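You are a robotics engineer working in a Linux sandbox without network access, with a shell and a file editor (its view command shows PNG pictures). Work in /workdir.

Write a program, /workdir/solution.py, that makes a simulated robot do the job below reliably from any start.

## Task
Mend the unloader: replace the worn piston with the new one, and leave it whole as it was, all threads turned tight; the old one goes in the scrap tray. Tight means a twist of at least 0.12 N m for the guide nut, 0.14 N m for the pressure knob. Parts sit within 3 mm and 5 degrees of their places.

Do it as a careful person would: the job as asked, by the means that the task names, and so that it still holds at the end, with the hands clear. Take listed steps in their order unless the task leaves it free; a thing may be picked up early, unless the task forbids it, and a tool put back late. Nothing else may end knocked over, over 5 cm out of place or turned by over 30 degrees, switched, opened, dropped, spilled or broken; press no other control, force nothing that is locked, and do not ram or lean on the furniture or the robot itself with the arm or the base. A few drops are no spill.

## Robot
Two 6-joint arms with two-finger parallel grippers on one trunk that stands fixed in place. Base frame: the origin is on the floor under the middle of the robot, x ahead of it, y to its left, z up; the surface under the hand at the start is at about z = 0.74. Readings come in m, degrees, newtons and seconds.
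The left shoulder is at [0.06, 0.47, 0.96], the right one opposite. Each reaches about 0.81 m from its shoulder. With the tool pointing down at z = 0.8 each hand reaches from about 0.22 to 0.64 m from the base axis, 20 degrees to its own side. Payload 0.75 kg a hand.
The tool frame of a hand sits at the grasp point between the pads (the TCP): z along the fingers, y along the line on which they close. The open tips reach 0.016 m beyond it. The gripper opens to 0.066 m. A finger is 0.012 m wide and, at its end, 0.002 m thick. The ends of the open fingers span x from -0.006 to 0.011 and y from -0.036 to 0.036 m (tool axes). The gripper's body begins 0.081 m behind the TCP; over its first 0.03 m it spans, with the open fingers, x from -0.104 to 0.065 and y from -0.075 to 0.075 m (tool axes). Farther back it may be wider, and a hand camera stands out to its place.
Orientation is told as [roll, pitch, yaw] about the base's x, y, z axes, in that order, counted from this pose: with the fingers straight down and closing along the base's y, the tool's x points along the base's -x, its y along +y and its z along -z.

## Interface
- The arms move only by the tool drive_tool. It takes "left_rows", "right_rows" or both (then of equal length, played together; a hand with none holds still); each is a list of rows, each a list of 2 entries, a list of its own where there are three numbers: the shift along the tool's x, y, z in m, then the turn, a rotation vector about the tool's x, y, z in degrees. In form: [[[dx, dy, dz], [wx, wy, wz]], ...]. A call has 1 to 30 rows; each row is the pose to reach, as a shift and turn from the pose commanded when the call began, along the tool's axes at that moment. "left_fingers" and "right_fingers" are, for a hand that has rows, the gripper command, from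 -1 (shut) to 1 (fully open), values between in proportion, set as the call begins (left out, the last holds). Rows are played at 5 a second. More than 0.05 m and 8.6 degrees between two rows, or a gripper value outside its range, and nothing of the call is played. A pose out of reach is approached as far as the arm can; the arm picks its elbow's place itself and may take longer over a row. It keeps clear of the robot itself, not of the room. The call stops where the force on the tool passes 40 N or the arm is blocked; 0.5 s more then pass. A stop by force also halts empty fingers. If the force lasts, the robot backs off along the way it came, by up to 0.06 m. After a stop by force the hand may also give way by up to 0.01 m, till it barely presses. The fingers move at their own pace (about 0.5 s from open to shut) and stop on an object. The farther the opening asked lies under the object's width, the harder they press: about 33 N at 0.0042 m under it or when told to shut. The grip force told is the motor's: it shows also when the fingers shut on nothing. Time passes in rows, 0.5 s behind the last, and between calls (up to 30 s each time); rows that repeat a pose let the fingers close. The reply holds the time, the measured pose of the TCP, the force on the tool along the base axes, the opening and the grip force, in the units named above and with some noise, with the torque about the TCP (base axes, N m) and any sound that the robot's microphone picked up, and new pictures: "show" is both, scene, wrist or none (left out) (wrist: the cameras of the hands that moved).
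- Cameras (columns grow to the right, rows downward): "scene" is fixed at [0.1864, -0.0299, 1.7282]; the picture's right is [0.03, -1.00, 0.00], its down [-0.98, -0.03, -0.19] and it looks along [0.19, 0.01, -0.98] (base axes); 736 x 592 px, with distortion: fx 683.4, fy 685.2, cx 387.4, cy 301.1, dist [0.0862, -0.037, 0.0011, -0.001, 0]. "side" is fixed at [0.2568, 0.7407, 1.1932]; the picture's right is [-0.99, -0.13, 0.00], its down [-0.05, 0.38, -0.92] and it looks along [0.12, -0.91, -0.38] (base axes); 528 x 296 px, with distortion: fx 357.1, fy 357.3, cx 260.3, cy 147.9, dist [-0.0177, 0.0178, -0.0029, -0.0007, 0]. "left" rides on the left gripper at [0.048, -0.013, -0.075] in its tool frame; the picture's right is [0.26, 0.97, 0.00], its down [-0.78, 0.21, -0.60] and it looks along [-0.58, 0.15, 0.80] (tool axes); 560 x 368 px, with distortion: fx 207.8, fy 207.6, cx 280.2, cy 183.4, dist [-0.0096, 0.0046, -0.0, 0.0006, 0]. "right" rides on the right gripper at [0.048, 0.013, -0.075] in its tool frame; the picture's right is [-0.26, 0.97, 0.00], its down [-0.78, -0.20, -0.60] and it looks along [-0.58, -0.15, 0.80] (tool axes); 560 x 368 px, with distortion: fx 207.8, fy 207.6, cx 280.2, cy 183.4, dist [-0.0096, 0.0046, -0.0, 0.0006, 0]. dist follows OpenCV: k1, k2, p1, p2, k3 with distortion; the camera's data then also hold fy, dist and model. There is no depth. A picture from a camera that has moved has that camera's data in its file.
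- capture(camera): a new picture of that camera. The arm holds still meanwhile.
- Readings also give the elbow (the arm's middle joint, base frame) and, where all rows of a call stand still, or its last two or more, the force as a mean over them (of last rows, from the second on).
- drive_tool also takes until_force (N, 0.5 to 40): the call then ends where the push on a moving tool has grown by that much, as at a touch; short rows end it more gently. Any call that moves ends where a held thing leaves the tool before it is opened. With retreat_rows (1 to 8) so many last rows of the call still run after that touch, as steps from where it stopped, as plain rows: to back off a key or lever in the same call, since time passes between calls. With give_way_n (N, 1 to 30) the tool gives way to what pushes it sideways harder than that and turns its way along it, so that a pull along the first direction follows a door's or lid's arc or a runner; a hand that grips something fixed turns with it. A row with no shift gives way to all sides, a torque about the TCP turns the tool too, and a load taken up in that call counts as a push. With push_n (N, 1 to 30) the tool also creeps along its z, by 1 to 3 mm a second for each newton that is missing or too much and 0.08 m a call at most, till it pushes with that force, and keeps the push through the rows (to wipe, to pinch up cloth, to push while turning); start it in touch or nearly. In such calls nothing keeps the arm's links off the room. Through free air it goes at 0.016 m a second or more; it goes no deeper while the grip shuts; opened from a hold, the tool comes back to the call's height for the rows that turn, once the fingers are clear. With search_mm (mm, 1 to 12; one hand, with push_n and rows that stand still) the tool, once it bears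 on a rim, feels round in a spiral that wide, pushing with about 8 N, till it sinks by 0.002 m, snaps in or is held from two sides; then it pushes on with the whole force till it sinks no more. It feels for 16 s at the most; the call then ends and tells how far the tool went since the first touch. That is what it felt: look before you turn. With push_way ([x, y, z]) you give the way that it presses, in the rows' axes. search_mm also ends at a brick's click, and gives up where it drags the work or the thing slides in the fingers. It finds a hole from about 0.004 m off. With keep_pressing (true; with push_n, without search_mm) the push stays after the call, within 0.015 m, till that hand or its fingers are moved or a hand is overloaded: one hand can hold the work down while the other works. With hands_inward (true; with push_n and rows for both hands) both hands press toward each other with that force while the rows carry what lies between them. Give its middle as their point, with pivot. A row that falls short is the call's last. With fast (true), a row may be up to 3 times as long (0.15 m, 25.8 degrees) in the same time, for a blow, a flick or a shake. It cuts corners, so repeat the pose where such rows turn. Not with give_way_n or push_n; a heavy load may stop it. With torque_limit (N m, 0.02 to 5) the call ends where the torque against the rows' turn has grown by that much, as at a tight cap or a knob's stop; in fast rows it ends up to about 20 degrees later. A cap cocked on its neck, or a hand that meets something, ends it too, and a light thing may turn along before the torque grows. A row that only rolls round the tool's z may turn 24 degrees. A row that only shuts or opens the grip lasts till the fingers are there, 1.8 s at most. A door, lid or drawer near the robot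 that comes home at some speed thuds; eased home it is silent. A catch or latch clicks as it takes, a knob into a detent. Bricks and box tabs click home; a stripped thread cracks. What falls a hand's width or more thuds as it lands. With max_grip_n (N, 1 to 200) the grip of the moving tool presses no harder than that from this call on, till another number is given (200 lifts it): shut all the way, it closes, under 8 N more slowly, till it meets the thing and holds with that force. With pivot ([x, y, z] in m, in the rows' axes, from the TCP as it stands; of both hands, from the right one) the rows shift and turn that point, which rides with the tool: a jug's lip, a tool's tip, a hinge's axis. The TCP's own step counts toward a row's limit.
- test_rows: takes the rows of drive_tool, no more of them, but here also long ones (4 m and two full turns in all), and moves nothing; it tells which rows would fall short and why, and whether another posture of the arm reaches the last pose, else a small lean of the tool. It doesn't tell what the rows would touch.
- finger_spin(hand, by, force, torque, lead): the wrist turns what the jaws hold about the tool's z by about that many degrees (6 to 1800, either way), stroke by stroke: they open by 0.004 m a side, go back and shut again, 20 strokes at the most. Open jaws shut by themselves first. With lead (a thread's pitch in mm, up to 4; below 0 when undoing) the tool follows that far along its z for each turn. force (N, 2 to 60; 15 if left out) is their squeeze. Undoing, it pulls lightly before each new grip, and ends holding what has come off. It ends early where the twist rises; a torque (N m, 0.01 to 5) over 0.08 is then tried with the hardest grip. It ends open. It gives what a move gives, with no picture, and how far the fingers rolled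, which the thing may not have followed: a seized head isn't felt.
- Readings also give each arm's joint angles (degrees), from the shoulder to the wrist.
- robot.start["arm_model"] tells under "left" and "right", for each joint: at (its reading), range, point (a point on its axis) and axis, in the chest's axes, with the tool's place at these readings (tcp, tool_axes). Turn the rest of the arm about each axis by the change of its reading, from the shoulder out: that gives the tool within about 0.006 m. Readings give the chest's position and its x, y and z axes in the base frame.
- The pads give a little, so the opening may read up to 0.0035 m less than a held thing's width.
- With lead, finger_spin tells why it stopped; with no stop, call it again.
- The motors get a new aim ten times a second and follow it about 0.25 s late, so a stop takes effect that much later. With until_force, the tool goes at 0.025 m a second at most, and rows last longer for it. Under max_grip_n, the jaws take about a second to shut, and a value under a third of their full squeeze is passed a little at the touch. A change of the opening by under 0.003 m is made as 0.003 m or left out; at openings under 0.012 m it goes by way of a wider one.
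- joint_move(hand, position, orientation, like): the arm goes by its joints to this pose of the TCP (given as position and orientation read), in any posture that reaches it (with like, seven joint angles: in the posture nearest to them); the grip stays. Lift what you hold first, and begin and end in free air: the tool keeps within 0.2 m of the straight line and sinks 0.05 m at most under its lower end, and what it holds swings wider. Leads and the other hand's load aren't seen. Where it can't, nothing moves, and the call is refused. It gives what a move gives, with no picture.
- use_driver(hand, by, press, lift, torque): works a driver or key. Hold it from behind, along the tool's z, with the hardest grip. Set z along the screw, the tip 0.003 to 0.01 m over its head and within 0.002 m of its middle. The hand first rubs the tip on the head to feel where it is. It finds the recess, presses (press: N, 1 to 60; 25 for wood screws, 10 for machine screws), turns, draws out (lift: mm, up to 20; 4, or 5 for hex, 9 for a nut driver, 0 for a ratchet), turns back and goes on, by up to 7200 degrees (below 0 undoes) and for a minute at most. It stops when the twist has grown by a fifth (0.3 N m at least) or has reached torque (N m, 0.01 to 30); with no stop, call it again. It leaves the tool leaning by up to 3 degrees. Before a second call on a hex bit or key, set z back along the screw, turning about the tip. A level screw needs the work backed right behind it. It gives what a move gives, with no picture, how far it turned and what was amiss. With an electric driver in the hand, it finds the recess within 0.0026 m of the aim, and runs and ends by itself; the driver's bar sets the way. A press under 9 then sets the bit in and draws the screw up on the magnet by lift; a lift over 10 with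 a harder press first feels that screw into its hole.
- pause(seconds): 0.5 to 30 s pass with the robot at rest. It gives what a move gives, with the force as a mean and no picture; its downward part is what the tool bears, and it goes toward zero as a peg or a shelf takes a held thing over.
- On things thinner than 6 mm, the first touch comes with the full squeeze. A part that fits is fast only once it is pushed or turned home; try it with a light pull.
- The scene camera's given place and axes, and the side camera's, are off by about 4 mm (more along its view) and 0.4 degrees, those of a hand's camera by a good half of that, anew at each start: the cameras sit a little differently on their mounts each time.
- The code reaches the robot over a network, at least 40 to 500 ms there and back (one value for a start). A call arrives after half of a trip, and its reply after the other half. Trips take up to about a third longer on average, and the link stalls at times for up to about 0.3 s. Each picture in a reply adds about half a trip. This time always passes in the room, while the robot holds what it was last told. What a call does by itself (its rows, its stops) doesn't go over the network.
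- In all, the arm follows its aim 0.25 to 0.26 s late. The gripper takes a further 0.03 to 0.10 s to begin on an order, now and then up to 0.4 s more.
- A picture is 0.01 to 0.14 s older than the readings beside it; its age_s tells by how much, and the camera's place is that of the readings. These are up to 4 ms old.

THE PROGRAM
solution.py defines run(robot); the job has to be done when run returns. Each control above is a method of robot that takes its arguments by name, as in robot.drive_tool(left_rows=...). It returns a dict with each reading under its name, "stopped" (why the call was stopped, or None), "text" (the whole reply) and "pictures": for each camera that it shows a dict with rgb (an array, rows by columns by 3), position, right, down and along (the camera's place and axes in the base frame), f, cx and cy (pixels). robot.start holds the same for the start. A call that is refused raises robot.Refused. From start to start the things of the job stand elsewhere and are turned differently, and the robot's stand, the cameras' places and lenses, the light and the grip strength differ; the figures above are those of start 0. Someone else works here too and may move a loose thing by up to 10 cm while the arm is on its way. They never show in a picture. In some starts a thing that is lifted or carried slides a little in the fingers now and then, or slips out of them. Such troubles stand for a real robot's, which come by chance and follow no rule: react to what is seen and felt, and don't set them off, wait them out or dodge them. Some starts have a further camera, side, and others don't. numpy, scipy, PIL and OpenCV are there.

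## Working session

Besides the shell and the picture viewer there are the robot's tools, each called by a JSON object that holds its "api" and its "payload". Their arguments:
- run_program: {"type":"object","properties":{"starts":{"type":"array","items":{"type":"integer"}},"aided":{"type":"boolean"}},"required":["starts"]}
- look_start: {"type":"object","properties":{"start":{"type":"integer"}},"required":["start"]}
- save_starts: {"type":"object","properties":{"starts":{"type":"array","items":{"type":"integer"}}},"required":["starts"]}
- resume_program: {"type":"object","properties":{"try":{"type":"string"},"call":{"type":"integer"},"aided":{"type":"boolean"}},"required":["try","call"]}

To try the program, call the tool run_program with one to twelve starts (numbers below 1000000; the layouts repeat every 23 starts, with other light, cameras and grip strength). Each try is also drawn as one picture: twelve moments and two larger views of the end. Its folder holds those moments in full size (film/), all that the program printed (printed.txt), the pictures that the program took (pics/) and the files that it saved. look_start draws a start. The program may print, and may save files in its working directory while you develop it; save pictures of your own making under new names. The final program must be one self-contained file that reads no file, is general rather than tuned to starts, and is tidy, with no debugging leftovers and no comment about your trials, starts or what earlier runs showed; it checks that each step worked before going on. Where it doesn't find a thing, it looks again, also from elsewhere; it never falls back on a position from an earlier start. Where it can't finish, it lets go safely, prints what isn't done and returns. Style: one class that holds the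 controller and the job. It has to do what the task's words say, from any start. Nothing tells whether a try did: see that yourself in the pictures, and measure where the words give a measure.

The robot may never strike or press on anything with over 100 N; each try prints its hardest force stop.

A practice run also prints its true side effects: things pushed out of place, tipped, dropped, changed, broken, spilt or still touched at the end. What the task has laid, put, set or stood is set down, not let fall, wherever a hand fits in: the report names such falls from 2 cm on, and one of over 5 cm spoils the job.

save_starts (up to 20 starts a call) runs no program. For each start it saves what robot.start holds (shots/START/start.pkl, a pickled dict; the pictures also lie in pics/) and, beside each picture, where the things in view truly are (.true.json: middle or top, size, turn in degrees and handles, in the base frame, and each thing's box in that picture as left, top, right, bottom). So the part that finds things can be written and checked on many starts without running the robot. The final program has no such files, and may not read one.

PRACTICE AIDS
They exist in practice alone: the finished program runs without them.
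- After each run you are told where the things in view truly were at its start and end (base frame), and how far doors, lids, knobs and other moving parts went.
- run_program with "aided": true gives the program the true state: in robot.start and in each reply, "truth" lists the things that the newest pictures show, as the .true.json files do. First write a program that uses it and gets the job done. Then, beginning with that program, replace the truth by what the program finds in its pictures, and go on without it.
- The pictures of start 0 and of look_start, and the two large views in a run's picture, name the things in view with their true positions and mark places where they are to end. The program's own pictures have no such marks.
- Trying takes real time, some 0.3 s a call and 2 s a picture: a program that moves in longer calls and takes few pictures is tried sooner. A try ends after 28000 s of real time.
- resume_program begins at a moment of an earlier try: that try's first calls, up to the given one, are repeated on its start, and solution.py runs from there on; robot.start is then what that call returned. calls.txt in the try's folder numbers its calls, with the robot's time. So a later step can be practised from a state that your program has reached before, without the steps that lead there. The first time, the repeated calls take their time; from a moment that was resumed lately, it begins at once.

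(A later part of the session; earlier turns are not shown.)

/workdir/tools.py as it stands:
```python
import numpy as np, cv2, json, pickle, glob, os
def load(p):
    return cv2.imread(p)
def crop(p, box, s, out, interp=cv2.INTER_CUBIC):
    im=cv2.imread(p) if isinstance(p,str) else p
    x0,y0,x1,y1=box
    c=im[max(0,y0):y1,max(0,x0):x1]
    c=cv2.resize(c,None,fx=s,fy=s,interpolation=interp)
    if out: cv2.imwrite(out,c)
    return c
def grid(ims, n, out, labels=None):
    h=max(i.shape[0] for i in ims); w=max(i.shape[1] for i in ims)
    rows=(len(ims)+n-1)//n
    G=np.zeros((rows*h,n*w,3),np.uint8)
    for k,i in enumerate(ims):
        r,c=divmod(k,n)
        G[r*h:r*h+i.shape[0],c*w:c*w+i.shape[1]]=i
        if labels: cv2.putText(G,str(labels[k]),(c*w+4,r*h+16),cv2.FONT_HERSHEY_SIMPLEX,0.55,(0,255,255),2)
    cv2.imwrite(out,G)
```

```bash
cd /workdir; python3 -c "
import pickle,json,glob,numpy as np
np.set_printoptions(precision=3,suppress=True,linewidth=200)
for i in range(40):
    d=pickle.load(open(f'shots/{i}/start.pkl','rb'))
    T={}
    for f in glob.glob(f'shots/{i}/pics/*.true.json'):
        for t in json.load(open(f))['things']:
            if 'centre' in t: T[t['name']]=t
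    s=f'{i:2d} '+('S ' if 'side' in d['pictures'] else '- ')
    for n in ['pressure knob','new piston','piston collar','scrap tray','leaflet']:
        if n in T: s+=n[:5]+str(T[n]['centre'])+'%4d '%T[n]['yaw']
        else: s+=n[:5]+' none '
    print(s, [k for k in T if k not in ['pressure knob','new piston','piston collar','scrap tray','leaflet','brush strip']])
for i in range(40):
    d=pickle.load(open(f'shots/{i}/start.pkl','rb'))
    p=d['pictures']['scene']
    print(i,d['left_position'],d['right_position'],d['left_orientation'],d['right_orientation'],p['position'],p['f'],p['rgb'].shape,d['chest position'], d['pictures']['right']['f'], d['pictures']['right']['rgb'].shape)
"
```

```text
 0 S press[0.44, -0.07, 0.825] -90 new p[0.332, -0.15, 0.772]-164 pisto[0.38, -0.235, 0.747] -90 scrap[0.385, 0.146, 0.753] -81 leafl[0.699, -0.127, 0.873] -98  []
 1 S press[0.44, 0.13, 0.825] -90 new p[0.401, 0.036, 0.772] 138 pisto[0.38, -0.035, 0.747] -90 scrap[0.414, 0.326, 0.753] -60 leafl[0.648, 0.09, 0.873] -89  []
 2 S press[0.44, 0.03, 0.825] -90 new p[0.411, -0.188, 0.772]  72 pisto[0.38, -0.135, 0.747] -90 scrap[0.352, 0.17, 0.753] -65 leafl[0.628, 0.109, 0.873] -84  []
 3 S press[0.44, -0.02, 0.825] -90 new p[0.276, -0.168, 0.772]  15 pisto[0.38, -0.185, 0.747] -90 scrap[0.375, 0.133, 0.753] -98 leafl[0.638, -0.08, 0.873] -93  []
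 4 S press[0.44, -0.02, 0.825] -90 new p[0.452, -0.162, 0.772]  19 pisto[0.38, -0.185, 0.747] -90 scrap[0.362, 0.184, 0.753] -53 leafl[0.648, -0.06, 0.873]-101  []
 5 S press[0.44, 0.03, 0.825] -90 new p[0.303, -0.115, 0.772]  38 pisto[0.38, -0.135, 0.747] -90 scrap[0.402, 0.218, 0.753]-119 leafl none  []
 6 S press[0.44, -0.02, 0.825] -90 new p[0.315, 0.009, 0.772] 152 pisto[0.38, -0.185, 0.747] -90 scrap[0.421, 0.135, 0.753] -66 leafl none  []
 7 S press[0.49, 0.08, 0.825] -90 new p[0.389, 0.147, 0.772] -38 pisto[0.43, -0.085, 0.747] -90 scrap[0.419, 0.246, 0.753] -89 leafl none  []
 8 S press[0.44, -0.07, 0.825] -90 new p[0.497, 0.045, 0.772]-107 pisto[0.38, -0.235, 0.747] -90 scrap[0.371, 0.113, 0.753]-126 leafl[0.695, -0.068, 0.873] -99  []
 9 S press[0.44, -0.07, 0.825] -90 new p[0.298, -0.027, 0.772]  83 pisto[0.38, -0.235, 0.747] -90 scrap[0.365, 0.103, 0.753] -87 leafl[0.635, -0.19, 0.873] -84  []
10 S press[0.49, 0.13, 0.825] -90 new p[0.493, -0.006, 0.772]-130 pisto[0.43, -0.035, 0.747] -90 scrap[0.359, 0.293, 0.753] -93 leafl none  []
11 S press[0.44, -0.07, 0.825] -90 new p[0.289, -0.037, 0.772]-178 pisto[0.38, -0.235, 0.747] -90 scrap[0.382, 0.118, 0.753] -95 leafl[0.701, 0.005, 0.873] -92  []
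12 S press[0.44, 0.03, 0.825] -90 new p[0.309, -0.031, 0.772]-116 pisto[0.38, -0.135, 0.747] -90 scrap[0.392, 0.221, 0.753]-121 leafl[0.72, -0.096, 0.873] -85  []
13 S press[0.44, 0.03, 0.825] -90 new p[0.462, -0.115, 0.772]  54 pisto[0.38, -0.135, 0.747] -90 scrap[0.373, 0.205, 0.753] -74 leafl[0.644, -0.077, 0.873] -84  []
14 S press[0.44, 0.08, 0.825] -90 new p[0.284, -0.103, 0.772]  59 pisto[0.38, -0.085, 0.747] -90 scrap[0.414, 0.28, 0.753] -88 leafl[0.659, 0.008, 0.873]-106  []
15 S press[0.44, 0.03, 0.825] -90 new p[0.306, 0.003, 0.772] 133 pisto[0.38, -0.135, 0.747] -90 scrap[0.387, 0.199, 0.753] -93 leafl[0.702, 0.039, 0.873] -74  []
16 S press[0.44, 0.13, 0.825] -90 new p[0.431, 0.056, 0.772]-154 pisto[0.38, -0.035, 0.747] -90 scrap[0.359, 0.281, 0.753] -68 leafl[0.7, 0.215, 0.873] -91  []
17 S press[0.44, -0.07, 0.825] -90 new p[0.429, -0.144, 0.772]  11 pisto[0.38, -0.235, 0.747] -90 scrap[0.391, 0.135, 0.753] -87 leafl none  []
18 S press[0.44, 0.08, 0.825] -90 new p[0.454, 0.001, 0.772] 120 pisto[0.38, -0.085, 0.747] -90 scrap[0.422, 0.298, 0.753] -72 leafl[0.615, -0.022, 0.873] -90  []
19 S press[0.49, -0.07, 0.825] -90 new p[0.481, -0.195, 0.772]-149 pisto[0.43, -0.235, 0.747] -90 scrap[0.474, 0.121, 0.753] -81 leafl none  []
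20 S press[0.49, 0.08, 0.825] -90 new p[0.425, -0.181, 0.772]  72 pisto[0.43, -0.085, 0.747] -90 scrap[0.356, 0.181, 0.753]-111 leafl none  []
21 S press[0.49, 0.08, 0.825] -90 new p[0.357, 0.105, 0.772] -93 pisto[0.43, -0.085, 0.747] -90 scrap[0.438, 0.274, 0.753] -91 leafl none  []
22 S press[0.44, -0.07, 0.825] -90 new p[0.397, -0.166, 0.772] -76 pisto[0.38, -0.235, 0.747] -90 scrap[0.455, 0.144, 0.753] -86 leafl[0.711, -0.2, 0.873]-107  []
23 S press[0.44, -0.07, 0.825] -90 new p[0.332, -0.15, 0.772]-164 pisto[0.38, -0.235, 0.747] -90 scrap[0.385, 0.146, 0.753] -81 leafl none  []
24 S press[0.44, 0.13, 0.825] -90 new p[0.401, 0.036, 0.772] 138 pisto[0.38, -0.035, 0.747] -90 scrap[0.414, 0.326, 0.753] -60 leafl[0.648, 0.09, 0.873] -89  []
25 S press[0.44, 0.03, 0.825] -90 new p[0.411, -0.188, 0.772]  72 pisto[0.38, -0.135, 0.747] -90 scrap[0.352, 0.17, 0.753] -65 leafl[0.628, 0.109, 0.873] -84  []
26 S press[0.44, -0.02, 0.825] -90 new p[0.276, -0.168, 0.772]  15 pisto[0.38, -0.185, 0.747] -90 scrap[0.375, 0.133, 0.753] -98 leafl[0.638, -0.08, 0.873] -93  []
27 S press[0.44, -0.02, 0.825] -90 new p[0.452, -0.162, 0.772]  19 pisto[0.38, -0.185, 0.747] -90 scrap[0.362, 0.184, 0.753] -53 leafl[0.648, -0.061, 0.873]-101  []
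28 S press[0.44, 0.03, 0.825] -90 new p[0.303, -0.115, 0.772]  38 pisto[0.38, -0.135, 0.747] -90 scrap[0.402, 0.218, 0.753]-119 leafl[0.649, -0.046, 0.873] -85  []
29 S press[0.44, -0.02, 0.825] -90 new p[0.315, 0.009, 0.772] 152 pisto[0.38, -0.185, 0.747] -90 scrap[0.421, 0.135, 0.753] -66 leafl[0.692, -0.026, 0.873]-102  []
30 S press[0.49, 0.08, 0.825] -90 new p[0.389, 0.147, 0.772] -38 pisto[0.43, -0.085, 0.747] -90 scrap[0.419, 0.246, 0.753] -89 leafl[0.7, 0.07, 0.873] -75  []
31 S press[0.44, -0.07, 0.825] -90 new p[0.497, 0.044, 0.772]-107 pisto[0.38, -0.235, 0.747] -90 scrap[0.371, 0.113, 0.753]-126 leafl none  []
32 S press[0.44, -0.07, 0.825] -90 new p[0.298, -0.027, 0.772]  83 pisto[0.38, -0.235, 0.747] -90 scrap[0.365, 0.103, 0.753] -87 leafl[0.635, -0.19, 0.873] -84  []
33 S press[0.49, 0.13, 0.825] -90 new p[0.493, -0.006, 0.772]-130 pisto[0.43, -0.035, 0.747] -90 scrap[0.359, 0.293, 0.753] -93 leafl[0.729, 0.2, 0.873]-103  []
34 S press[0.44, -0.07, 0.825] -90 new p[0.289, -0.037, 0.772]-178 pisto[0.38, -0.235, 0.747] -90 scrap[0.382, 0.118, 0.753] -95 leafl[0.701, 0.005, 0.873] -92  []
35 S press[0.44, 0.03, 0.825] -90 new p[0.309, -0.031, 0.772]-116 pisto[0.38, -0.135, 0.747] -90 scrap[0.392, 0.221, 0.753]-121 leafl[0.72, -0.096, 0.873] -85  []
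36 S press[0.44, 0.03, 0.825] -90 new p[0.462, -0.115, 0.772]  54 pisto[0.38, -0.135, 0.747] -90 scrap[0.373, 0.205, 0.753] -74 leafl[0.644, -0.078, 0.873] -84  []
37 S press[0.44, 0.08, 0.825] -90 new p[0.284, -0.103, 0.772]  59 pisto[0.38, -0.085, 0.747] -90 scrap[0.413, 0.28, 0.753] -88 leafl[0.659, 0.008, 0.873]-106  []
38 S press[0.44, 0.03, 0.825] -90 new p[0.306, 0.003, 0.772] 133 pisto[0.38, -0.135, 0.747] -90 scrap[0.387, 0.199, 0.753] -93 leafl[0.702, 0.039, 0.873] -74  []
39 S press[0.44, 0.13, 0.825] -90 new p[0.431, 0.056, 0.772]-154 pisto[0.38, -0.035, 0.747] -90 scrap[0.359, 0.281, 0.753] -68 leafl[0.701, 0.214, 0.873] -91  []
0 [0.3344, 0.1124, 1.0504] [0.3403, -0.2422, 1.0633] [0.7, 0.6, -0.2] [-0.6, 0.6, 0.1] [ 0.186 -0.03   1.728] 683.4 (592, 736, 3) [-0.0001, 0.0002, 0.9601] 207.8 (368, 560, 3)
1 [0.427, 0.3564, 1.0788] [0.3519, -0.0196, 1.0051] [0.2, 0.8, 0.0] [-0.9, 0.6, 0.3] [0.256 0.252 1.718] 679.1 (592, 736, 3) [0.0002, 0.0001, 0.9601] 207.8 (368, 560, 3)
2 [0.3171, 0.1568, 1.0385] [0.3402, -0.0923, 1.0064] [0.7, 0.5, -0.1] [-0.7, 0.5, 0.2] [0.114 0.084 1.683] 749.4 (592, 736, 3) [-0.0002, 0.0001, 0.96] 207.8 (368, 560, 3)
3 [0.3349, 0.1102, 1.0414] [0.3178, -0.1532, 1.0533] [0.6, 0.6, -0.2] [-0.7, 0.6, 0.3] [-0.075 -0.01   2.033] 810.6 (592, 736, 3) [-0.0, -0.0001, 0.9599] 207.8 (368, 560, 3)
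4 [0.316, 0.1585, 1.0921] [0.3223, -0.1439, 1.0352] [0.8, 0.6, 0.0] [-0.5, 0.5, 0.4] [0.178 0.074 1.69 ] 664.9 (592, 736, 3) [-0.0001, -0.0001, 0.96] 207.8 (368, 560, 3)
5 [0.3594, 0.2137, 1.0649] [0.2705, -0.1009, 1.0849] [0.6, 0.6, -0.1] [-0.7, 0.4, 0.3] [0.004 0.114 1.712] 810.6 (592, 736, 3) [0.0001, 0.0001, 0.9599] 207.8 (368, 560, 3)
6 [0.3116, 0.1677, 1.0914] [0.3156, -0.1584, 1.0653] [0.7, 0.5, -0.1] [-0.6, 0.5, 0.1] [0.224 0.02  1.709] 631.1 (592, 736, 3) [0.0001, 0.0, 0.96] 207.8 (368, 560, 3)
7 [0.3767, 0.3023, 1.0565] [0.2877, -0.0268, 1.0354] [0.3, 0.8, -0.1] [-0.9, 0.4, 0.3] [0.154 0.2   1.693] 742.9 (592, 736, 3) [-0.0, -0.0, 0.9601] 207.8 (368, 560, 3)
8 [0.3317, 0.1192, 1.0061] [0.3277, -0.1304, 1.0304] [0.8, 0.6, -0.2] [-0.7, 0.5, 0.2] [0.243 0.101 1.688] 608.9 (592, 736, 3) [-0.0, 0.0, 0.9601] 207.8 (368, 560, 3)
9 [0.3422, 0.0849, 1.0061] [0.3172, -0.1552, 1.0509] [0.7, 0.5, -0.1] [-0.7, 0.6, 0.2] [ 0.093 -0.102  1.745] 746.8 (592, 736, 3) [0.0, 0.0001, 0.9601] 207.8 (368, 560, 3)
10 [0.2848, 0.2108, 1.1354] [0.2838, -0.051, 1.0465] [0.7, 0.5, 0.0] [-0.8, 0.4, 0.2] [0.094 0.017 1.701] 810.6 (592, 736, 3) [0.0002, 0.0001, 0.96] 207.8 (368, 560, 3)
11 [0.3318, 0.1183, 1.0067] [0.2962, -0.1929, 1.1162] [0.7, 0.6, -0.1] [-0.6, 0.5, 0.2] [0.216 0.026 1.735] 537.0 (592, 736, 3) [-0.0, -0.0, 0.9601] 207.8 (368, 560, 3)
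12 [0.3137, 0.1629, 1.0374] [0.3311, -0.1202, 1.0522] [0.8, 0.5, -0.2] [-0.7, 0.6, 0.2] [0.092 0.021 1.773] 705.5 (592, 736, 3) [0.0, -0.0, 0.9602] 207.8 (368, 560, 3)
13 [0.3173, 0.156, 1.047] [0.2804, -0.067, 1.0644] [0.7, 0.5, -0.1] [-0.8, 0.3, 0.1] [-0.021 -0.153  2.031] 810.6 (592, 736, 3) [0.0001, -0.0, 0.9601] 207.8 (368, 560, 3)
14 [0.4349, 0.3294, 1.0371] [0.34, -0.0914, 1.006] [0.4, 0.8, -0.1] [-0.8, 0.6, 0.4] [0.107 0.069 1.685] 591.9 (592, 736, 3) [-0.0001, 0.0001, 0.96] 207.8 (368, 560, 3)
15 [0.348, 0.2318, 1.041] [0.3427, -0.0828, 1.0352] [0.4, 0.6, -0.1] [-0.8, 0.6, 0.2] [0.114 0.109 1.727] 691.5 (592, 736, 3) [0.0001, -0.0003, 0.9601] 207.8 (368, 560, 3)
16 [0.3427, 0.3494, 1.1071] [0.3524, -0.0163, 1.005] [0.3, 0.7, -0.1] [-0.9, 0.6, 0.2] [0.103 0.121 1.687] 778.5 (592, 736, 3) [0.0002, -0.0, 0.9599] 207.8 (368, 560, 3)
17 [0.3434, 0.0808, 1.0388] [0.3524, -0.2243, 1.049] [0.8, 0.5, -0.3] [-0.6, 0.6, 0.2] [ 0.22  -0.115  1.749] 810.6 (592, 736, 3) [0.0, -0.0001, 0.96] 207.8 (368, 560, 3)
18 [0.4488, 0.3589, 1.0503] [0.3431, -0.0794, 1.0056] [0.4, 0.7, 0.0] [-0.9, 0.6, 0.3] [-0.005  0.14   2.034] 810.6 (592, 736, 3) [0.0, -0.0001, 0.9599] 207.8 (368, 560, 3)
19 [0.2813, 0.0625, 1.0822] [0.3089, -0.1711, 1.0917] [0.6, 0.6, -0.4] [-0.6, 0.6, 0.2] [ 0.324 -0.046  1.701] 810.6 (592, 736, 3) [-0.0001, 0.0, 0.96] 207.8 (368, 560, 3)
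20 [0.3012, 0.1844, 1.0957] [0.272, -0.0964, 1.0628] [0.6, 0.7, -0.2] [-0.7, 0.3, 0.3] [ 0.263 -0.213  1.719] 707.7 (592, 736, 3) [0.0, 0.0001, 0.96] 207.8 (368, 560, 3)
21 [0.3655, 0.2909, 1.05] [0.2846, -0.0448, 1.0483] [0.4, 0.8, -0.1] [-0.8, 0.5, 0.3] [0.119 0.115 1.73 ] 701.8 (592, 736, 3) [-0.0, -0.0001, 0.9601] 207.8 (368, 560, 3)
22 [0.3365, 0.1064, 1.0443] [0.4284, -0.2688, 1.0269] [0.8, 0.6, -0.2] [-0.5, 0.7, 0.2] [ 0.129 -0.172  1.669] 767.6 (592, 736, 3) [0.0, 0.0, 0.9601] 207.8 (368, 560, 3)
23 [0.28, 0.0687, 1.0506] [0.3141, -0.1623, 1.1069] [0.7, 0.5, -0.2] [-0.7, 0.5, 0.1] [ 0.211 -0.08   1.731] 660.8 (592, 736, 3) [0.0, 0.0001, 0.96] 207.8 (368, 560, 3)
24 [0.3296, 0.2577, 1.1201] [0.3515, -0.025, 1.0049] [0.5, 0.6, -0.1] [-0.9, 0.6, 0.3] [0.133 0.047 1.685] 810.6 (592, 736, 3) [-0.0002, -0.0, 0.96] 207.8 (368, 560, 3)
25 [0.308, 0.1748, 1.0975] [0.3345, -0.111, 1.0063] [0.7, 0.5, -0.1] [-0.7, 0.5, 0.2] [0.021 0.102 2.02 ] 810.6 (592, 736, 3) [0.0003, -0.0, 0.9598] 207.8 (368, 560, 3)
26 [0.3307, 0.1222, 1.0073] [0.3076, -0.1739, 1.0606] [0.5, 0.5, -0.1] [-0.7, 0.5, 0.2] [-0.073  0.141  2.023] 810.6 (592, 736, 3) [-0.0, 0.0001, 0.9599] 207.8 (368, 560, 3)
27 [0.3293, 0.1272, 1.0067] [0.3156, -0.1585, 1.086] [0.8, 0.5, -0.2] [-0.6, 0.4, 0.3] [0.143 0.039 1.682] 743.2 (592, 736, 3) [-0.0001, 0.0001, 0.96] 207.8 (368, 560, 3)
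28 [0.3522, 0.2248, 1.0287] [0.3341, -0.1121, 1.0069] [0.6, 0.6, -0.1] [-0.7, 0.5, 0.2] [ 0.144 -0.122  1.737] 696.6 (592, 736, 3) [0.0, -0.0001, 0.96] 207.8 (368, 560, 3)
29 [0.3298, 0.1267, 1.0362] [0.3199, -0.1493, 1.0676] [0.8, 0.5, -0.1] [-0.6, 0.5, 0.1] [0.045 0.095 1.654] 701.5 (592, 736, 3) [0.0001, 0.0001, 0.96] 207.8 (368, 560, 3)
30 [0.405, 0.3128, 1.0624] [0.3509, -0.0354, 1.0053] [0.3, 0.9, -0.1] [-0.9, 0.5, 0.2] [0.303 0.133 1.732] 692.3 (592, 736, 3) [0.0001, -0.0001, 0.96] 207.8 (368, 560, 3)
31 [0.3269, 0.1329, 1.0069] [0.2695, -0.1037, 1.0712] [0.8, 0.6, -0.2] [-0.7, 0.4, 0.3] [ 0.173 -0.088  1.674] 810.6 (592, 736, 3) [0.0, 0.0, 0.96] 207.8 (368, 560, 3)
32 [0.2771, 0.0814, 1.0593] [0.3531, -0.2221, 1.0643] [0.9, 0.4, -0.1] [-0.6, 0.6, 0.2] [-0.066 -0.106  2.063] 810.6 (592, 736, 3) [0.0001, -0.0, 0.96] 207.8 (368, 560, 3)
33 [0.3461, 0.2346, 1.0332] [0.3524, -0.0212, 1.0054] [0.6, 0.6, -0.1] [-0.8, 0.5, 0.2] [0.713 0.12  1.683] 810.6 (592, 736, 3) [0.0001, 0.0, 0.96] 207.8 (368, 560, 3)
34 [0.3412, 0.0891, 1.0064] [0.3873, -0.2418, 1.0516] [0.5, 0.6, -0.3] [-0.5, 0.8, 0.1] [ 0.138 -0.067  1.733] 648.2 (592, 736, 3) [-0.0, -0.0, 0.9598] 207.8 (368, 560, 3)
35 [0.3778, 0.2328, 1.0437] [0.3357, -0.1054, 1.0271] [0.6, 0.7, -0.1] [-0.7, 0.6, 0.3] [0.146 0.038 1.787] 676.5 (592, 736, 3) [0.0004, 0.0002, 0.96] 207.8 (368, 560, 3)
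36 [0.3269, 0.1339, 1.0066] [0.3289, -0.1269, 1.0067] [0.7, 0.6, -0.3] [-0.8, 0.6, 0.2] [0.394 0.147 1.741] 810.6 (592, 736, 3) [-0.0001, 0.0001, 0.9599] 207.8 (368, 560, 3)
37 [0.3252, 0.263, 1.1196] [0.3474, -0.0571, 1.0058] [0.5, 0.7, -0.1] [-0.8, 0.5, 0.4] [0.079 0.245 1.667] 670.8 (592, 736, 3) [0.0002, -0.0001, 0.9601] 207.8 (368, 560, 3)
38 [0.3136, 0.1641, 1.0561] [0.3418, -0.0858, 1.0059] [0.7, 0.5, -0.1] [-0.8, 0.6, 0.2] [0.18  0.023 1.744] 596.9 (592, 736, 3) [0.0, 0.0001, 0.9598] 207.8 (368, 560, 3)
39 [0.3677, 0.387, 1.0993] [0.3527, -0.0126, 1.0049] [0.2, 0.7, -0.1] [-0.9, 0.6, 0.2] [0.206 0.153 1.707] 721.5 (592, 736, 3) [0.0001, 0.0001, 0.9601] 207.8 (368, 560, 3)
```

```bash
cd /workdir; cat > solution.py <<'E'
import numpy as np, pickle, os, sys
from scipy.spatial.transform import Rotation as Rot
R0=np.diag([-1.,1,-1])
def run(robot):
    print(os.getcwd(), os.listdir('.'), [m for m in dir(robot) if not m.startswith('_')])
    st={'r':robot.start}; log=[]
    def pose(h):
        r=st['r']; return np.array(r[h+'_position']), Rot.from_euler('xyz',r[h+'_orientation'],degrees=True).as_matrix()@R0
    def go(h,p,rpy,**k):
        p0,Ra=pose(h); Rb=Rot.from_euler('xyz',rpy,degrees=True).as_matrix()@R0
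        d=Ra.T@(np.array(p)-p0); w=Rot.from_matrix(Ra.T@Rb).as_rotvec(degrees=True)
        n=int(max(1,np.ceil(np.linalg.norm(d)/0.02),np.ceil(np.linalg.norm(w)/6)))
        rows=[[list(d*(i+1)/n),list(w*(i+1)/n)] for i in range(n)]
        r=robot.drive_tool(**{h+'_rows':rows},**k); st['r']=r
        print(h,p,rpy,'->',r[h+'_position'],r[h+'_orientation'],r[h+'_wrist_force'],r['stopped'],r['time'])
        return r
    def cap(c):
        r=robot.capture(camera=c); log.append((r,st['r'])); return r
    print(robot.start['truth'])
    r=go('left',[0.25,0.35,1.0],[0,0,0]); print(r['text'])
    r=go('right',[0.25,-0.35,1.0],[0,0,0])
    r=cap('scene'); print(r['text'], r.keys())
    print(robot.test_rows(right_rows=[[[-0.19,0.28,0.1],[0,0,0]],[[-0.25,0.4,0.1],[0,0,0]]]))
    for p,o in [([0.38,-0.15,0.92],[0,0,0]),([0.44,-0.07,0.90],[0,0,0]),([0.44,-0.07,0.90],[0,0,45]),([0.44,-0.07,0.90],[0,0,90]),([0.40,-0.11,0.88],[0,0,45]),([0.36,-0.07,0.86],[0,0,0]),([0.36,-0.07,0.82],[0,0,0]),([0.36,-0.07,0.88],[0,0,0]),([0.30,-0.15,0.86],[0,0,0]),([0.332,-0.15,0.84],[0,0,0])]:
        for i in range(3): go('right',p,o)
        cap('right')
    cap('scene')
    pickle.dump(log,open('log.pkl','wb'))
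E
```

```text
(no output)
```

{"api": "run_program", "payload": {"starts": [0], "aided": true}}

```text
start 0: the program ran to its end; ended at 44 s after 45 calls; force stops 0; side effects: none; picture: runs/003_start0/film.png
truly, at the start (base frame, m): new piston middle [0.332, -0.15, 0.772], turned -164.0 degrees; pressure knob middle [0.44, -0.07, 0.825], turned -90.0 degrees; scrap tray top [0.385, 0.146, 0.744], turned -81.0 degrees; scrap tray middle [0.385, 0.146, 0.753], turned -81.0 degrees; piston collar middle [0.38, -0.235, 0.747], turned -90.0 degrees; brush strip middle [0.41, -0.412, 0.758], turned 0.0 degrees; brush strip middle [0.41, -0.462, 0.758], turned 0.0 degrees; brush strip middle [0.41, -0.512, 0.758], turned 0.0 degrees; leaflet middle [0.699, -0.127, 0.873], turned -98.0 degrees; brush strip middle [0.41, -0.562, 0.758], turned 0.0 degrees
truly, at the end (base frame, m): new piston middle [0.332, -0.15, 0.772], turned -164.0 degrees; pressure knob middle [0.44, -0.07, 0.825], turned -90.0 degrees; scrap tray top [0.385, 0.146, 0.744], turned -81.0 degrees; piston collar middle [0.38, -0.235, 0.747], turned -90.0 degrees; brush strip middle [0.41, -0.412, 0.758], turned 0.0 degrees; scrap tray middle [0.385, 0.146, 0.753], turned -81.0 degrees; brush strip middle [0.41, -0.462, 0.758], turned 0.0 degrees; leaflet middle [0.699, -0.127, 0.873], turned -98.0 degrees; brush strip middle [0.41, -0.512, 0.758], turned 0.0 degrees; brush strip middle [0.41, -0.562, 0.758], turned 0.0 degrees
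, 0.9] [0, 0, 45] -> [0.4385, -0.0706, 0.8974] [0.1, 0.5, 45.1] [-7.9, -8.8, -2.3] None 17.4
right [0.44, -0.07, 0.9] [0, 0, 45] -> [0.4394, -0.0702, 0.8975] [0.1, 0.2, 45.2] [2.4, 2.4, 0.1] None 18.2
right [0.44, -0.07, 0.9] [0, 0, 90] -> [0.4406, -0.0714, 0.8979] [0.0, 0.3, 89.6] [-2.9, -1.6, -2.3] None 20.6
right [0.44, -0.07, 0.9] [0, 0, 90] -> [0.4415, -0.0704, 0.9009] [-0.1, 0.1, 90.1] [-5.8, -6.5, -3.2] None 21.5
right [0.44, -0.07, 0.9] [0, 0, 90] -> [0.4411, -0.07, 0.9012] [0.0, 0.0, 90.0] [6.8, 7.0, 0.3] None 22.3
right [0.4, -0.11, 0.88] [0, 0, 45] -> [0.3994, -0.1096, 0.8753] [0.2, 0.1, 45.2] [8.6, 9.6, -1.3] None 24.7
right [0.4, -0.11, 0.88] [0, 0, 45] -> [0.3982, -0.1103, 0.8768] [0.2, 0.3, 44.7] [3.6, 3.6, -4.7] None 25.5
right [0.4, -0.11, 0.88] [0, 0, 45] -> [0.3992, -0.1104, 0.8799] [-0.1, 0.4, 45.0] [-0.3, 0.8, -4.7] None 26.3
right [0.36, -0.07, 0.86] [0, 0, 0] -> [0.3621, -0.0694, 0.8729] [0.8, -1.1, 0.5] [-6.0, -8.2, 1.1] None 28.7
right [0.36, -0.07, 0.86] [0, 0, 0] -> [0.3619, -0.0687, 0.8625] [0.5, -0.7, -0.1] [-2.6, -3.5, 1.6] None 29.6
right [0.36, -0.07, 0.86] [0, 0, 0] -> [0.3591, -0.0697, 0.8575] [-0.1, 0.4, -0.1] [-6.9, -8.4, 0.4] None 30.4
right [0.36, -0.07, 0.82] [0, 0, 0] -> [0.3614, -0.0678, 0.8244] [0.4, -0.1, -0.2] [1.2, 2.3, 2.8] None 31.6
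right [0.36, -0.07, 0.82] [0, 0, 0] -> [0.3612, -0.0696, 0.8202] [0.1, -0.2, -0.1] [1.2, 1.0, 3.3] None 32.4
right [0.36, -0.07, 0.82] [0, 0, 0] -> [0.3589, -0.072, 0.8173] [-0.2, 0.2, 0.4] [1.2, 1.5, 2.2] None 33.4
right [0.36, -0.07, 0.88] [0, 0, 0] -> [0.3568, -0.0733, 0.8637] [-1.8, 1.0, -0.3] [0.1, -0.4, -6.1] None 35.0
right [0.36, -0.07, 0.88] [0, 0, 0] -> [0.358, -0.069, 0.8805] [0.1, 0.1, 0.3] [0.3, -0.1, -5.1] None 35.8
right [0.36, -0.07, 0.88] [0, 0, 0] -> [0.3592, -0.0699, 0.8809] [0.0, -0.1, 0.0] [0.8, 0.7, -4.2] None 36.6
right [0.3, -0.15, 0.86] [0, 0, 0] -> [0.3041, -0.1464, 0.8632] [0.6, -0.5, 0.1] [5.0, 7.9, -2.4] None 38.6
right [0.3, -0.15, 0.86] [0, 0, 0] -> [0.3012, -0.1503, 0.8608] [0.3, -0.1, -0.1] [5.1, 7.0, -2.3] None 39.4
right [0.3, -0.15, 0.86] [0, 0, 0] -> [0.3007, -0.1499, 0.8608] [0.2, -0.2, -0.2] [5.3, 7.0, -3.4] None 40.2
right [0.332, -0.15, 0.84] [0, 0, 0] -> [0.3277, -0.1524, 0.8447] [0.1, 0.1, -0.2] [-4.6, -6.0, 1.8] None 41.4
right [0.332, -0.15, 0.84] [0, 0, 0] -> [0.331, -0.1484, 0.8413] [0.3, 0.0, 0.3] [-4.2, -6.1, 1.2] None 42.2
right [0.332, -0.15, 0.84] [0, 0, 0] -> [0.3331, -0.1491, 0.8404] [0.0, -0.3, 0.0] [-4.6, -4.0, 1.4] None 43.1
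```

```bash
cd /workdir; ls -R runs/003_start0 | head -80; cat runs/003_start0/printed.txt | cut -c1-600 | head -90; head -20 runs/003_start0/calls.txt | cut -c1-250
```

```text
runs/003_start0:
calls.txt
film
film.png
log.pkl
pics
printed.txt
solution.py

runs/003_start0/film:
00_0s.png
01_5s.png
02_6s.png
03_11s.png
04_17s.png
05_22s.png
06_22s.png
07_29s.png
08_35s.png
09_40s.png
10_43s.png
11_44s.png

runs/003_start0/pics:
000_left.json
000_left.png
000_right.json
000_right.png
000_scene.json
000_scene.png
000_side.json
000_side.png
004_scene.json
004_scene.png
010_right.json
010_right.png
014_right.json
014_right.png
019_right.json
019_right.png
024_right.json
024_right.png
028_right.json
028_right.png
033_right.json
033_right.png
037_right.json
037_right.png
042_right.json
042_right.png
047_right.json
047_right.png
051_right.json
051_right.png
052_scene.json
052_scene.png
/workdir/runs/003_start0 ['.link', 'solution.py', 'printed.txt', 'pics'] ['Refused', 'start']
[{'name': 'new piston', 'centre': [0.332, -0.15, 0.772], 'size': [0.017, 0.017, 0.064], 'yaw': -164.0, 'tilt': 0, 'foot_top_z': [0.74, 0.804]}, {'name': 'pressure knob', 'centre': [0.44, -0.07, 0.825], 'size': [0.041, 0.041, 0.066], 'yaw': -90.0, 'tilt': 0, 'foot_top_z': [0.792, 0.858]}, {'name': 'scrap tray', 'top': [0.385, 0.146, 0.744], 'size': [0.114, 0.144], 'yaw': -81.0}, {'name': 'scrap tray', 'centre': [0.385, 0.146, 0.753], 'size': [0.12, 0.15, 0.026], 'yaw': -81.0, 'tilt': 0, 'foot_top_z': [0.74, 0.766]}, {'name': 'piston collar', 'centre': [0.38, -0.235, 0.747], 'size': [0.048, 0.04
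left [0.25, 0.35, 1.0] [0, 0, 0] -> [0.2519, 0.3491, 1.0002] [-0.1, 0.1, -0.1] [3.6, -3.0, 2.7] None 3.2
time: 3.2
left_position: [0.2519, 0.3491, 1.0002]
left_orientation: [-0.1, 0.1, -0.1]
left_wrist_force: [3.6, -3.0, 2.7]
left_wrist_torque: [0.15, 0.11, -0.03]
left_opening: 0.066
left_grip_force: 0.1
left_joint angles: [32.1, -24.0, 0.0, 125.2, 0.1, 78.8, 32.0]
left_elbow: [0.0031, 0.5059, 1.2581]
right_position: [0.3404, -0.2425, 1.0632]
right_orientation: [-0.7, 0.6, 0.1]
right_wrist_force: [0.4, 0.3, 1.6]
right_wrist_torque: [0.01, 0.09, 0.02]
right_opening: 0.066
right_grip_force: 0.0
right_joint angles: [39.1, 0.9, 0.0, 88.3, -0.2, 91.7, 39.0]
right_elbow: [0.1099, -0.4289, 1.259]
left joints allow a turn about the tool's z of: [200.0, -140.0]
chest position: [-0.0001, 0.0002, 0.9601]
chest axes: [[1.0, 0.0, 0.0], [0.0, 1.0, 0.0], [0.0, 0.0, 1.0]]
right [0.25, -0.35, 1.0] [0, 0, 0] -> [0.2509, -0.3483, 1.002] [-0.1, 0.3, 0.3] [3.9, 3.6, 3.1] None 5.4
taken dict_keys(['stopped', 'text', 'taken', 'truth', 'pictures'])
{'stopped': None, 'text': 'right hand would fall short: row 2 (row 2: the arm is stretched; short by 0.098 m and 0.0 degrees; no clear posture reaches the last pose from here)', 'right hand would fall short': 'row 2 (row 2: the arm is stretched; short by 0.098 m and 0.0 degrees; no clear posture reaches the last pose from here)', 'truth': [{'name': 'new piston', 'centre': [0.332, -0.15, 0.772], 'size': [0.017, 0.017, 0.064], 'yaw': -164.0, 'tilt': 0, 'foot_top_z': [0.74, 0.804]}, {'name': 'pressure knob', 'centre': [0.44, -0.07, 0.825], 'size': [0.041, 0.041, 0.066], 'yaw': -90.0, 'tilt': 0, '
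right [0.38, -0.15, 0.92] [0, 0, 0] -> [0.3804, -0.1552, 0.9179] [0.0, -0.1, -0.2] [-6.7, -6.6, -1.3] None 8.9
right [0.38, -0.15, 0.92] [0, 0, 0] -> [0.3811, -0.1493, 0.9208] [0.1, -0.2, -0.2] [-6.7, -6.3, -1.1] None 9.8
right [0.38, -0.15, 0.92] [0, 0, 0] -> [0.3801, -0.1485, 0.9207] [0.0, -0.1, -0.2] [-3.5, -3.9, -0.1] None 10.6
right [0.44, -0.07, 0.9] [0, 0, 0] -> [0.4388, -0.0703, 0.8997] [-0.3, 0.2, 0.2] [-9.7, -9.8, -1.2] None 12.6
right [0.44, -0.07, 0.9] [0, 0, 0] -> [0.4399, -0.0692, 0.9013] [-0.1, 0.0, 0.2] [-9.5, -10.3, -2.1] None 13.4
right [0.44, -0.07, 0.9] [0, 0, 0] -> [0.4399, -0.0692, 0.9013] [-0.1, 0.0, 0.2] [-4.8, -5.3, 0.9] None 14.2
right [0.44, -0.07, 0.9] [0, 0, 45] -> [0.4404, -0.0689, 0.8972] [0.1, -0.3, 44.6] [-0.9, 0.7, 2.0] None 16.6
right [0.44, -0.07, 0.9] [0, 0, 45] -> [0.4385, -0.0706, 0.8974] [0.1, 0.5, 45.1] [-7.9, -8.8, -2.3] None 17.4
right [0.44, -0.07, 0.9] [0, 0, 45] -> [0.4394, -0.0702, 0.8975] [0.1, 0.2, 45.2] [2.4, 2.4, 0.1] None 18.2
right [0.44, -0.07, 0.9] [0, 0, 90] -> [0.4406, -0.0714, 0.8979] [0.0, 0.3, 89.6] [-2.9, -1.6, -2.3] None 20.6
right [0.44, -0.07, 0.9] [0, 0, 90] -> [0.4415, -0.0704, 0.9009] [-0.1, 0.1, 90.1] [-5.8, -6.5, -3.2] None 21.5
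right [0.44, -0.07, 0.9] [0, 0, 90] -> [0.4411, -0.07, 0.9012] [0.0, 0.0, 90.0] [6.8, 7.0, 0.3] None 22.3
right [0.4, -0.11, 0.88] [0, 0, 45] -> [0.3994, -0.1096, 0.8753] [0.2, 0.1, 45.2] [8.6, 9.6, -1.3] None 24.7
right [0.4, -0.11, 0.88] [0, 0, 45] -> [0.3982, -0.1103, 0.8768] [0.2, 0.3, 44.7] [3.6, 3.6, -4.7] None 25.5
right [0.4, -0.11, 0.88] [0, 0, 45] -> [0.3992, -0.1104, 0.8799] [-0.1, 0.4, 45.0] [-0.3, 0.8, -4.7] None 26.3
right [0.36, -0.07, 0.86] [0, 0, 0] -> [0.3621, -0.0694, 0.8729] [0.8, -1.1, 0.5] [-6.0, -8.2, 1.1] None 28.7
right [0.36, -0.07, 0.86] [0, 0, 0] -> [0.3619, -0.0687, 0.8625] [0.5, -0.7, -0.1] [-2.6, -3.5, 1.6] None 29.6
right [0.36, -0.07, 0.86] [0, 0, 0] -> [0.3591, -0.0697, 0.8575] [-0.1, 0.4, -0.1] [-6.9, -8.4, 0.4] None 30.4
right [0.36, -0.07, 0.82] [0, 0, 0] -> [0.3614, -0.0678, 0.8244] [0.4, -0.1, -0.2] [1.2, 2.3, 2.8] None 31.6
right [0.36, -0.07, 0.82] [0, 0, 0] -> [0.3612, -0.0696, 0.8202] [0.1, -0.2, -0.1] [1.2, 1.0, 3.3] None 32.4
right [0.36, -0.07, 0.82] [0, 0, 0] -> [0.3589, -0.072, 0.8173] [-0.2, 0.2, 0.4] [1.2, 1.5, 2.2] None 33.4
right [0.36, -0.07, 0.88] [0, 0, 0] -> [0.3568, -0.0733, 0.8637] [-1.8, 1.0, -0.3] [0.1, -0.4, -6.1] None 35.0
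right [0.36, -0.07, 0.88] [0, 0, 0] -> [0.358, -0.069, 0.8805] [0.1, 0.1, 0.3] [0.3, -0.1, -5.1] None 35.8
right [0.36, -0.07, 0.88] [0, 0, 0] -> [0.3592, -0.0699, 0.8809] [0.0, -0.1, 0.0] [0.8, 0.7, -4.2] None 36.6
right [0.3, -0.15, 0.86] [0, 0, 0] -> [0.3041, -0.1464, 0.8632] [0.6, -0.5, 0.1] [5.0, 7.9, -2.4] None 38.6
right [0.3, -0.15, 0.86] [0, 0, 0] -> [0.3012, -0.1503, 0.8608] [0.3, -0.1, -0.1] [5.1, 7.0, -2.3] None 39.4
right [0.3, -0.15, 0.86] [0, 0, 0] -> [0.3007, -0.1499, 0.8608] [0.2, -0.2, -0.2] [5.3, 7.0, -3.4] None 40.2
right [0.332, -0.15, 0.84] [0, 0, 0] -> [0.3277, -0.1524, 0.8447] [0.1, 0.1, -0.2] [-4.6, -6.0, 1.8] None 41.4
right [0.332, -0.15, 0.84] [0, 0, 0] -> [0.331, -0.1484, 0.8413] [0.3, 0.0, 0.3] [-4.2, -6.1, 1.2] None 42.2
right [0.332, -0.15, 0.84] [0, 0, 0] -> [0.3331, -0.1491, 0.8404] [0.0, -0.3, 0.0] [-4.6, -4.0, 1.4] None 43.1
1 3.2 s drive_tool
2 5.4 s drive_tool
3 5.5 s capture
4 5.7 s test_rows
5 8.9 s drive_tool
6 9.8 s drive_tool
7 10.6 s drive_tool
8 10.7 s capture
9 12.6 s drive_tool
10 13.4 s drive_tool
11 14.2 s drive_tool
12 14.3 s capture
13 16.6 s drive_tool
14 17.4 s drive_tool
15 18.2 s drive_tool
16 18.4 s capture
17 20.6 s drive_tool
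18 21.5 s drive_tool
19 22.3 s drive_tool
20 22.4 s capture
```

View /workdir/runs/003_start0/film.png

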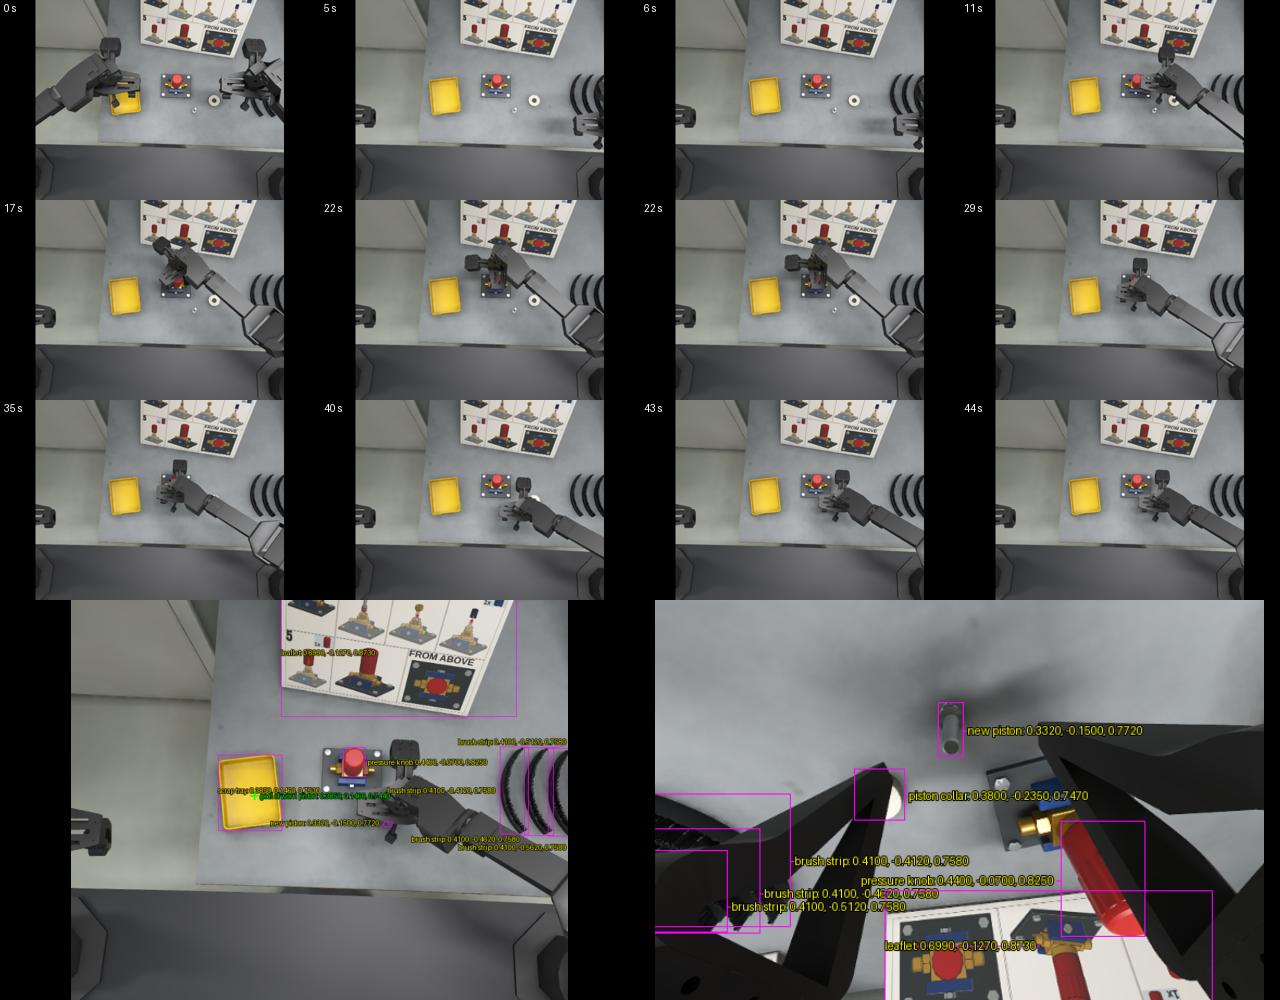

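```bash
cd /workdir; python3 -c "
from tools import *
fs=sorted(glob.glob('runs/003_start0/pics/*_right.png'))[1:]
grid([cv2.imread(f) for f in fs[:9]],3,'v/a.png',[f[-13:] for f in fs])
crop('runs/003_start0/pics/037_right.png',(130,40,430,368),4,'v/b.png')
"
```

```text
(no output)
```

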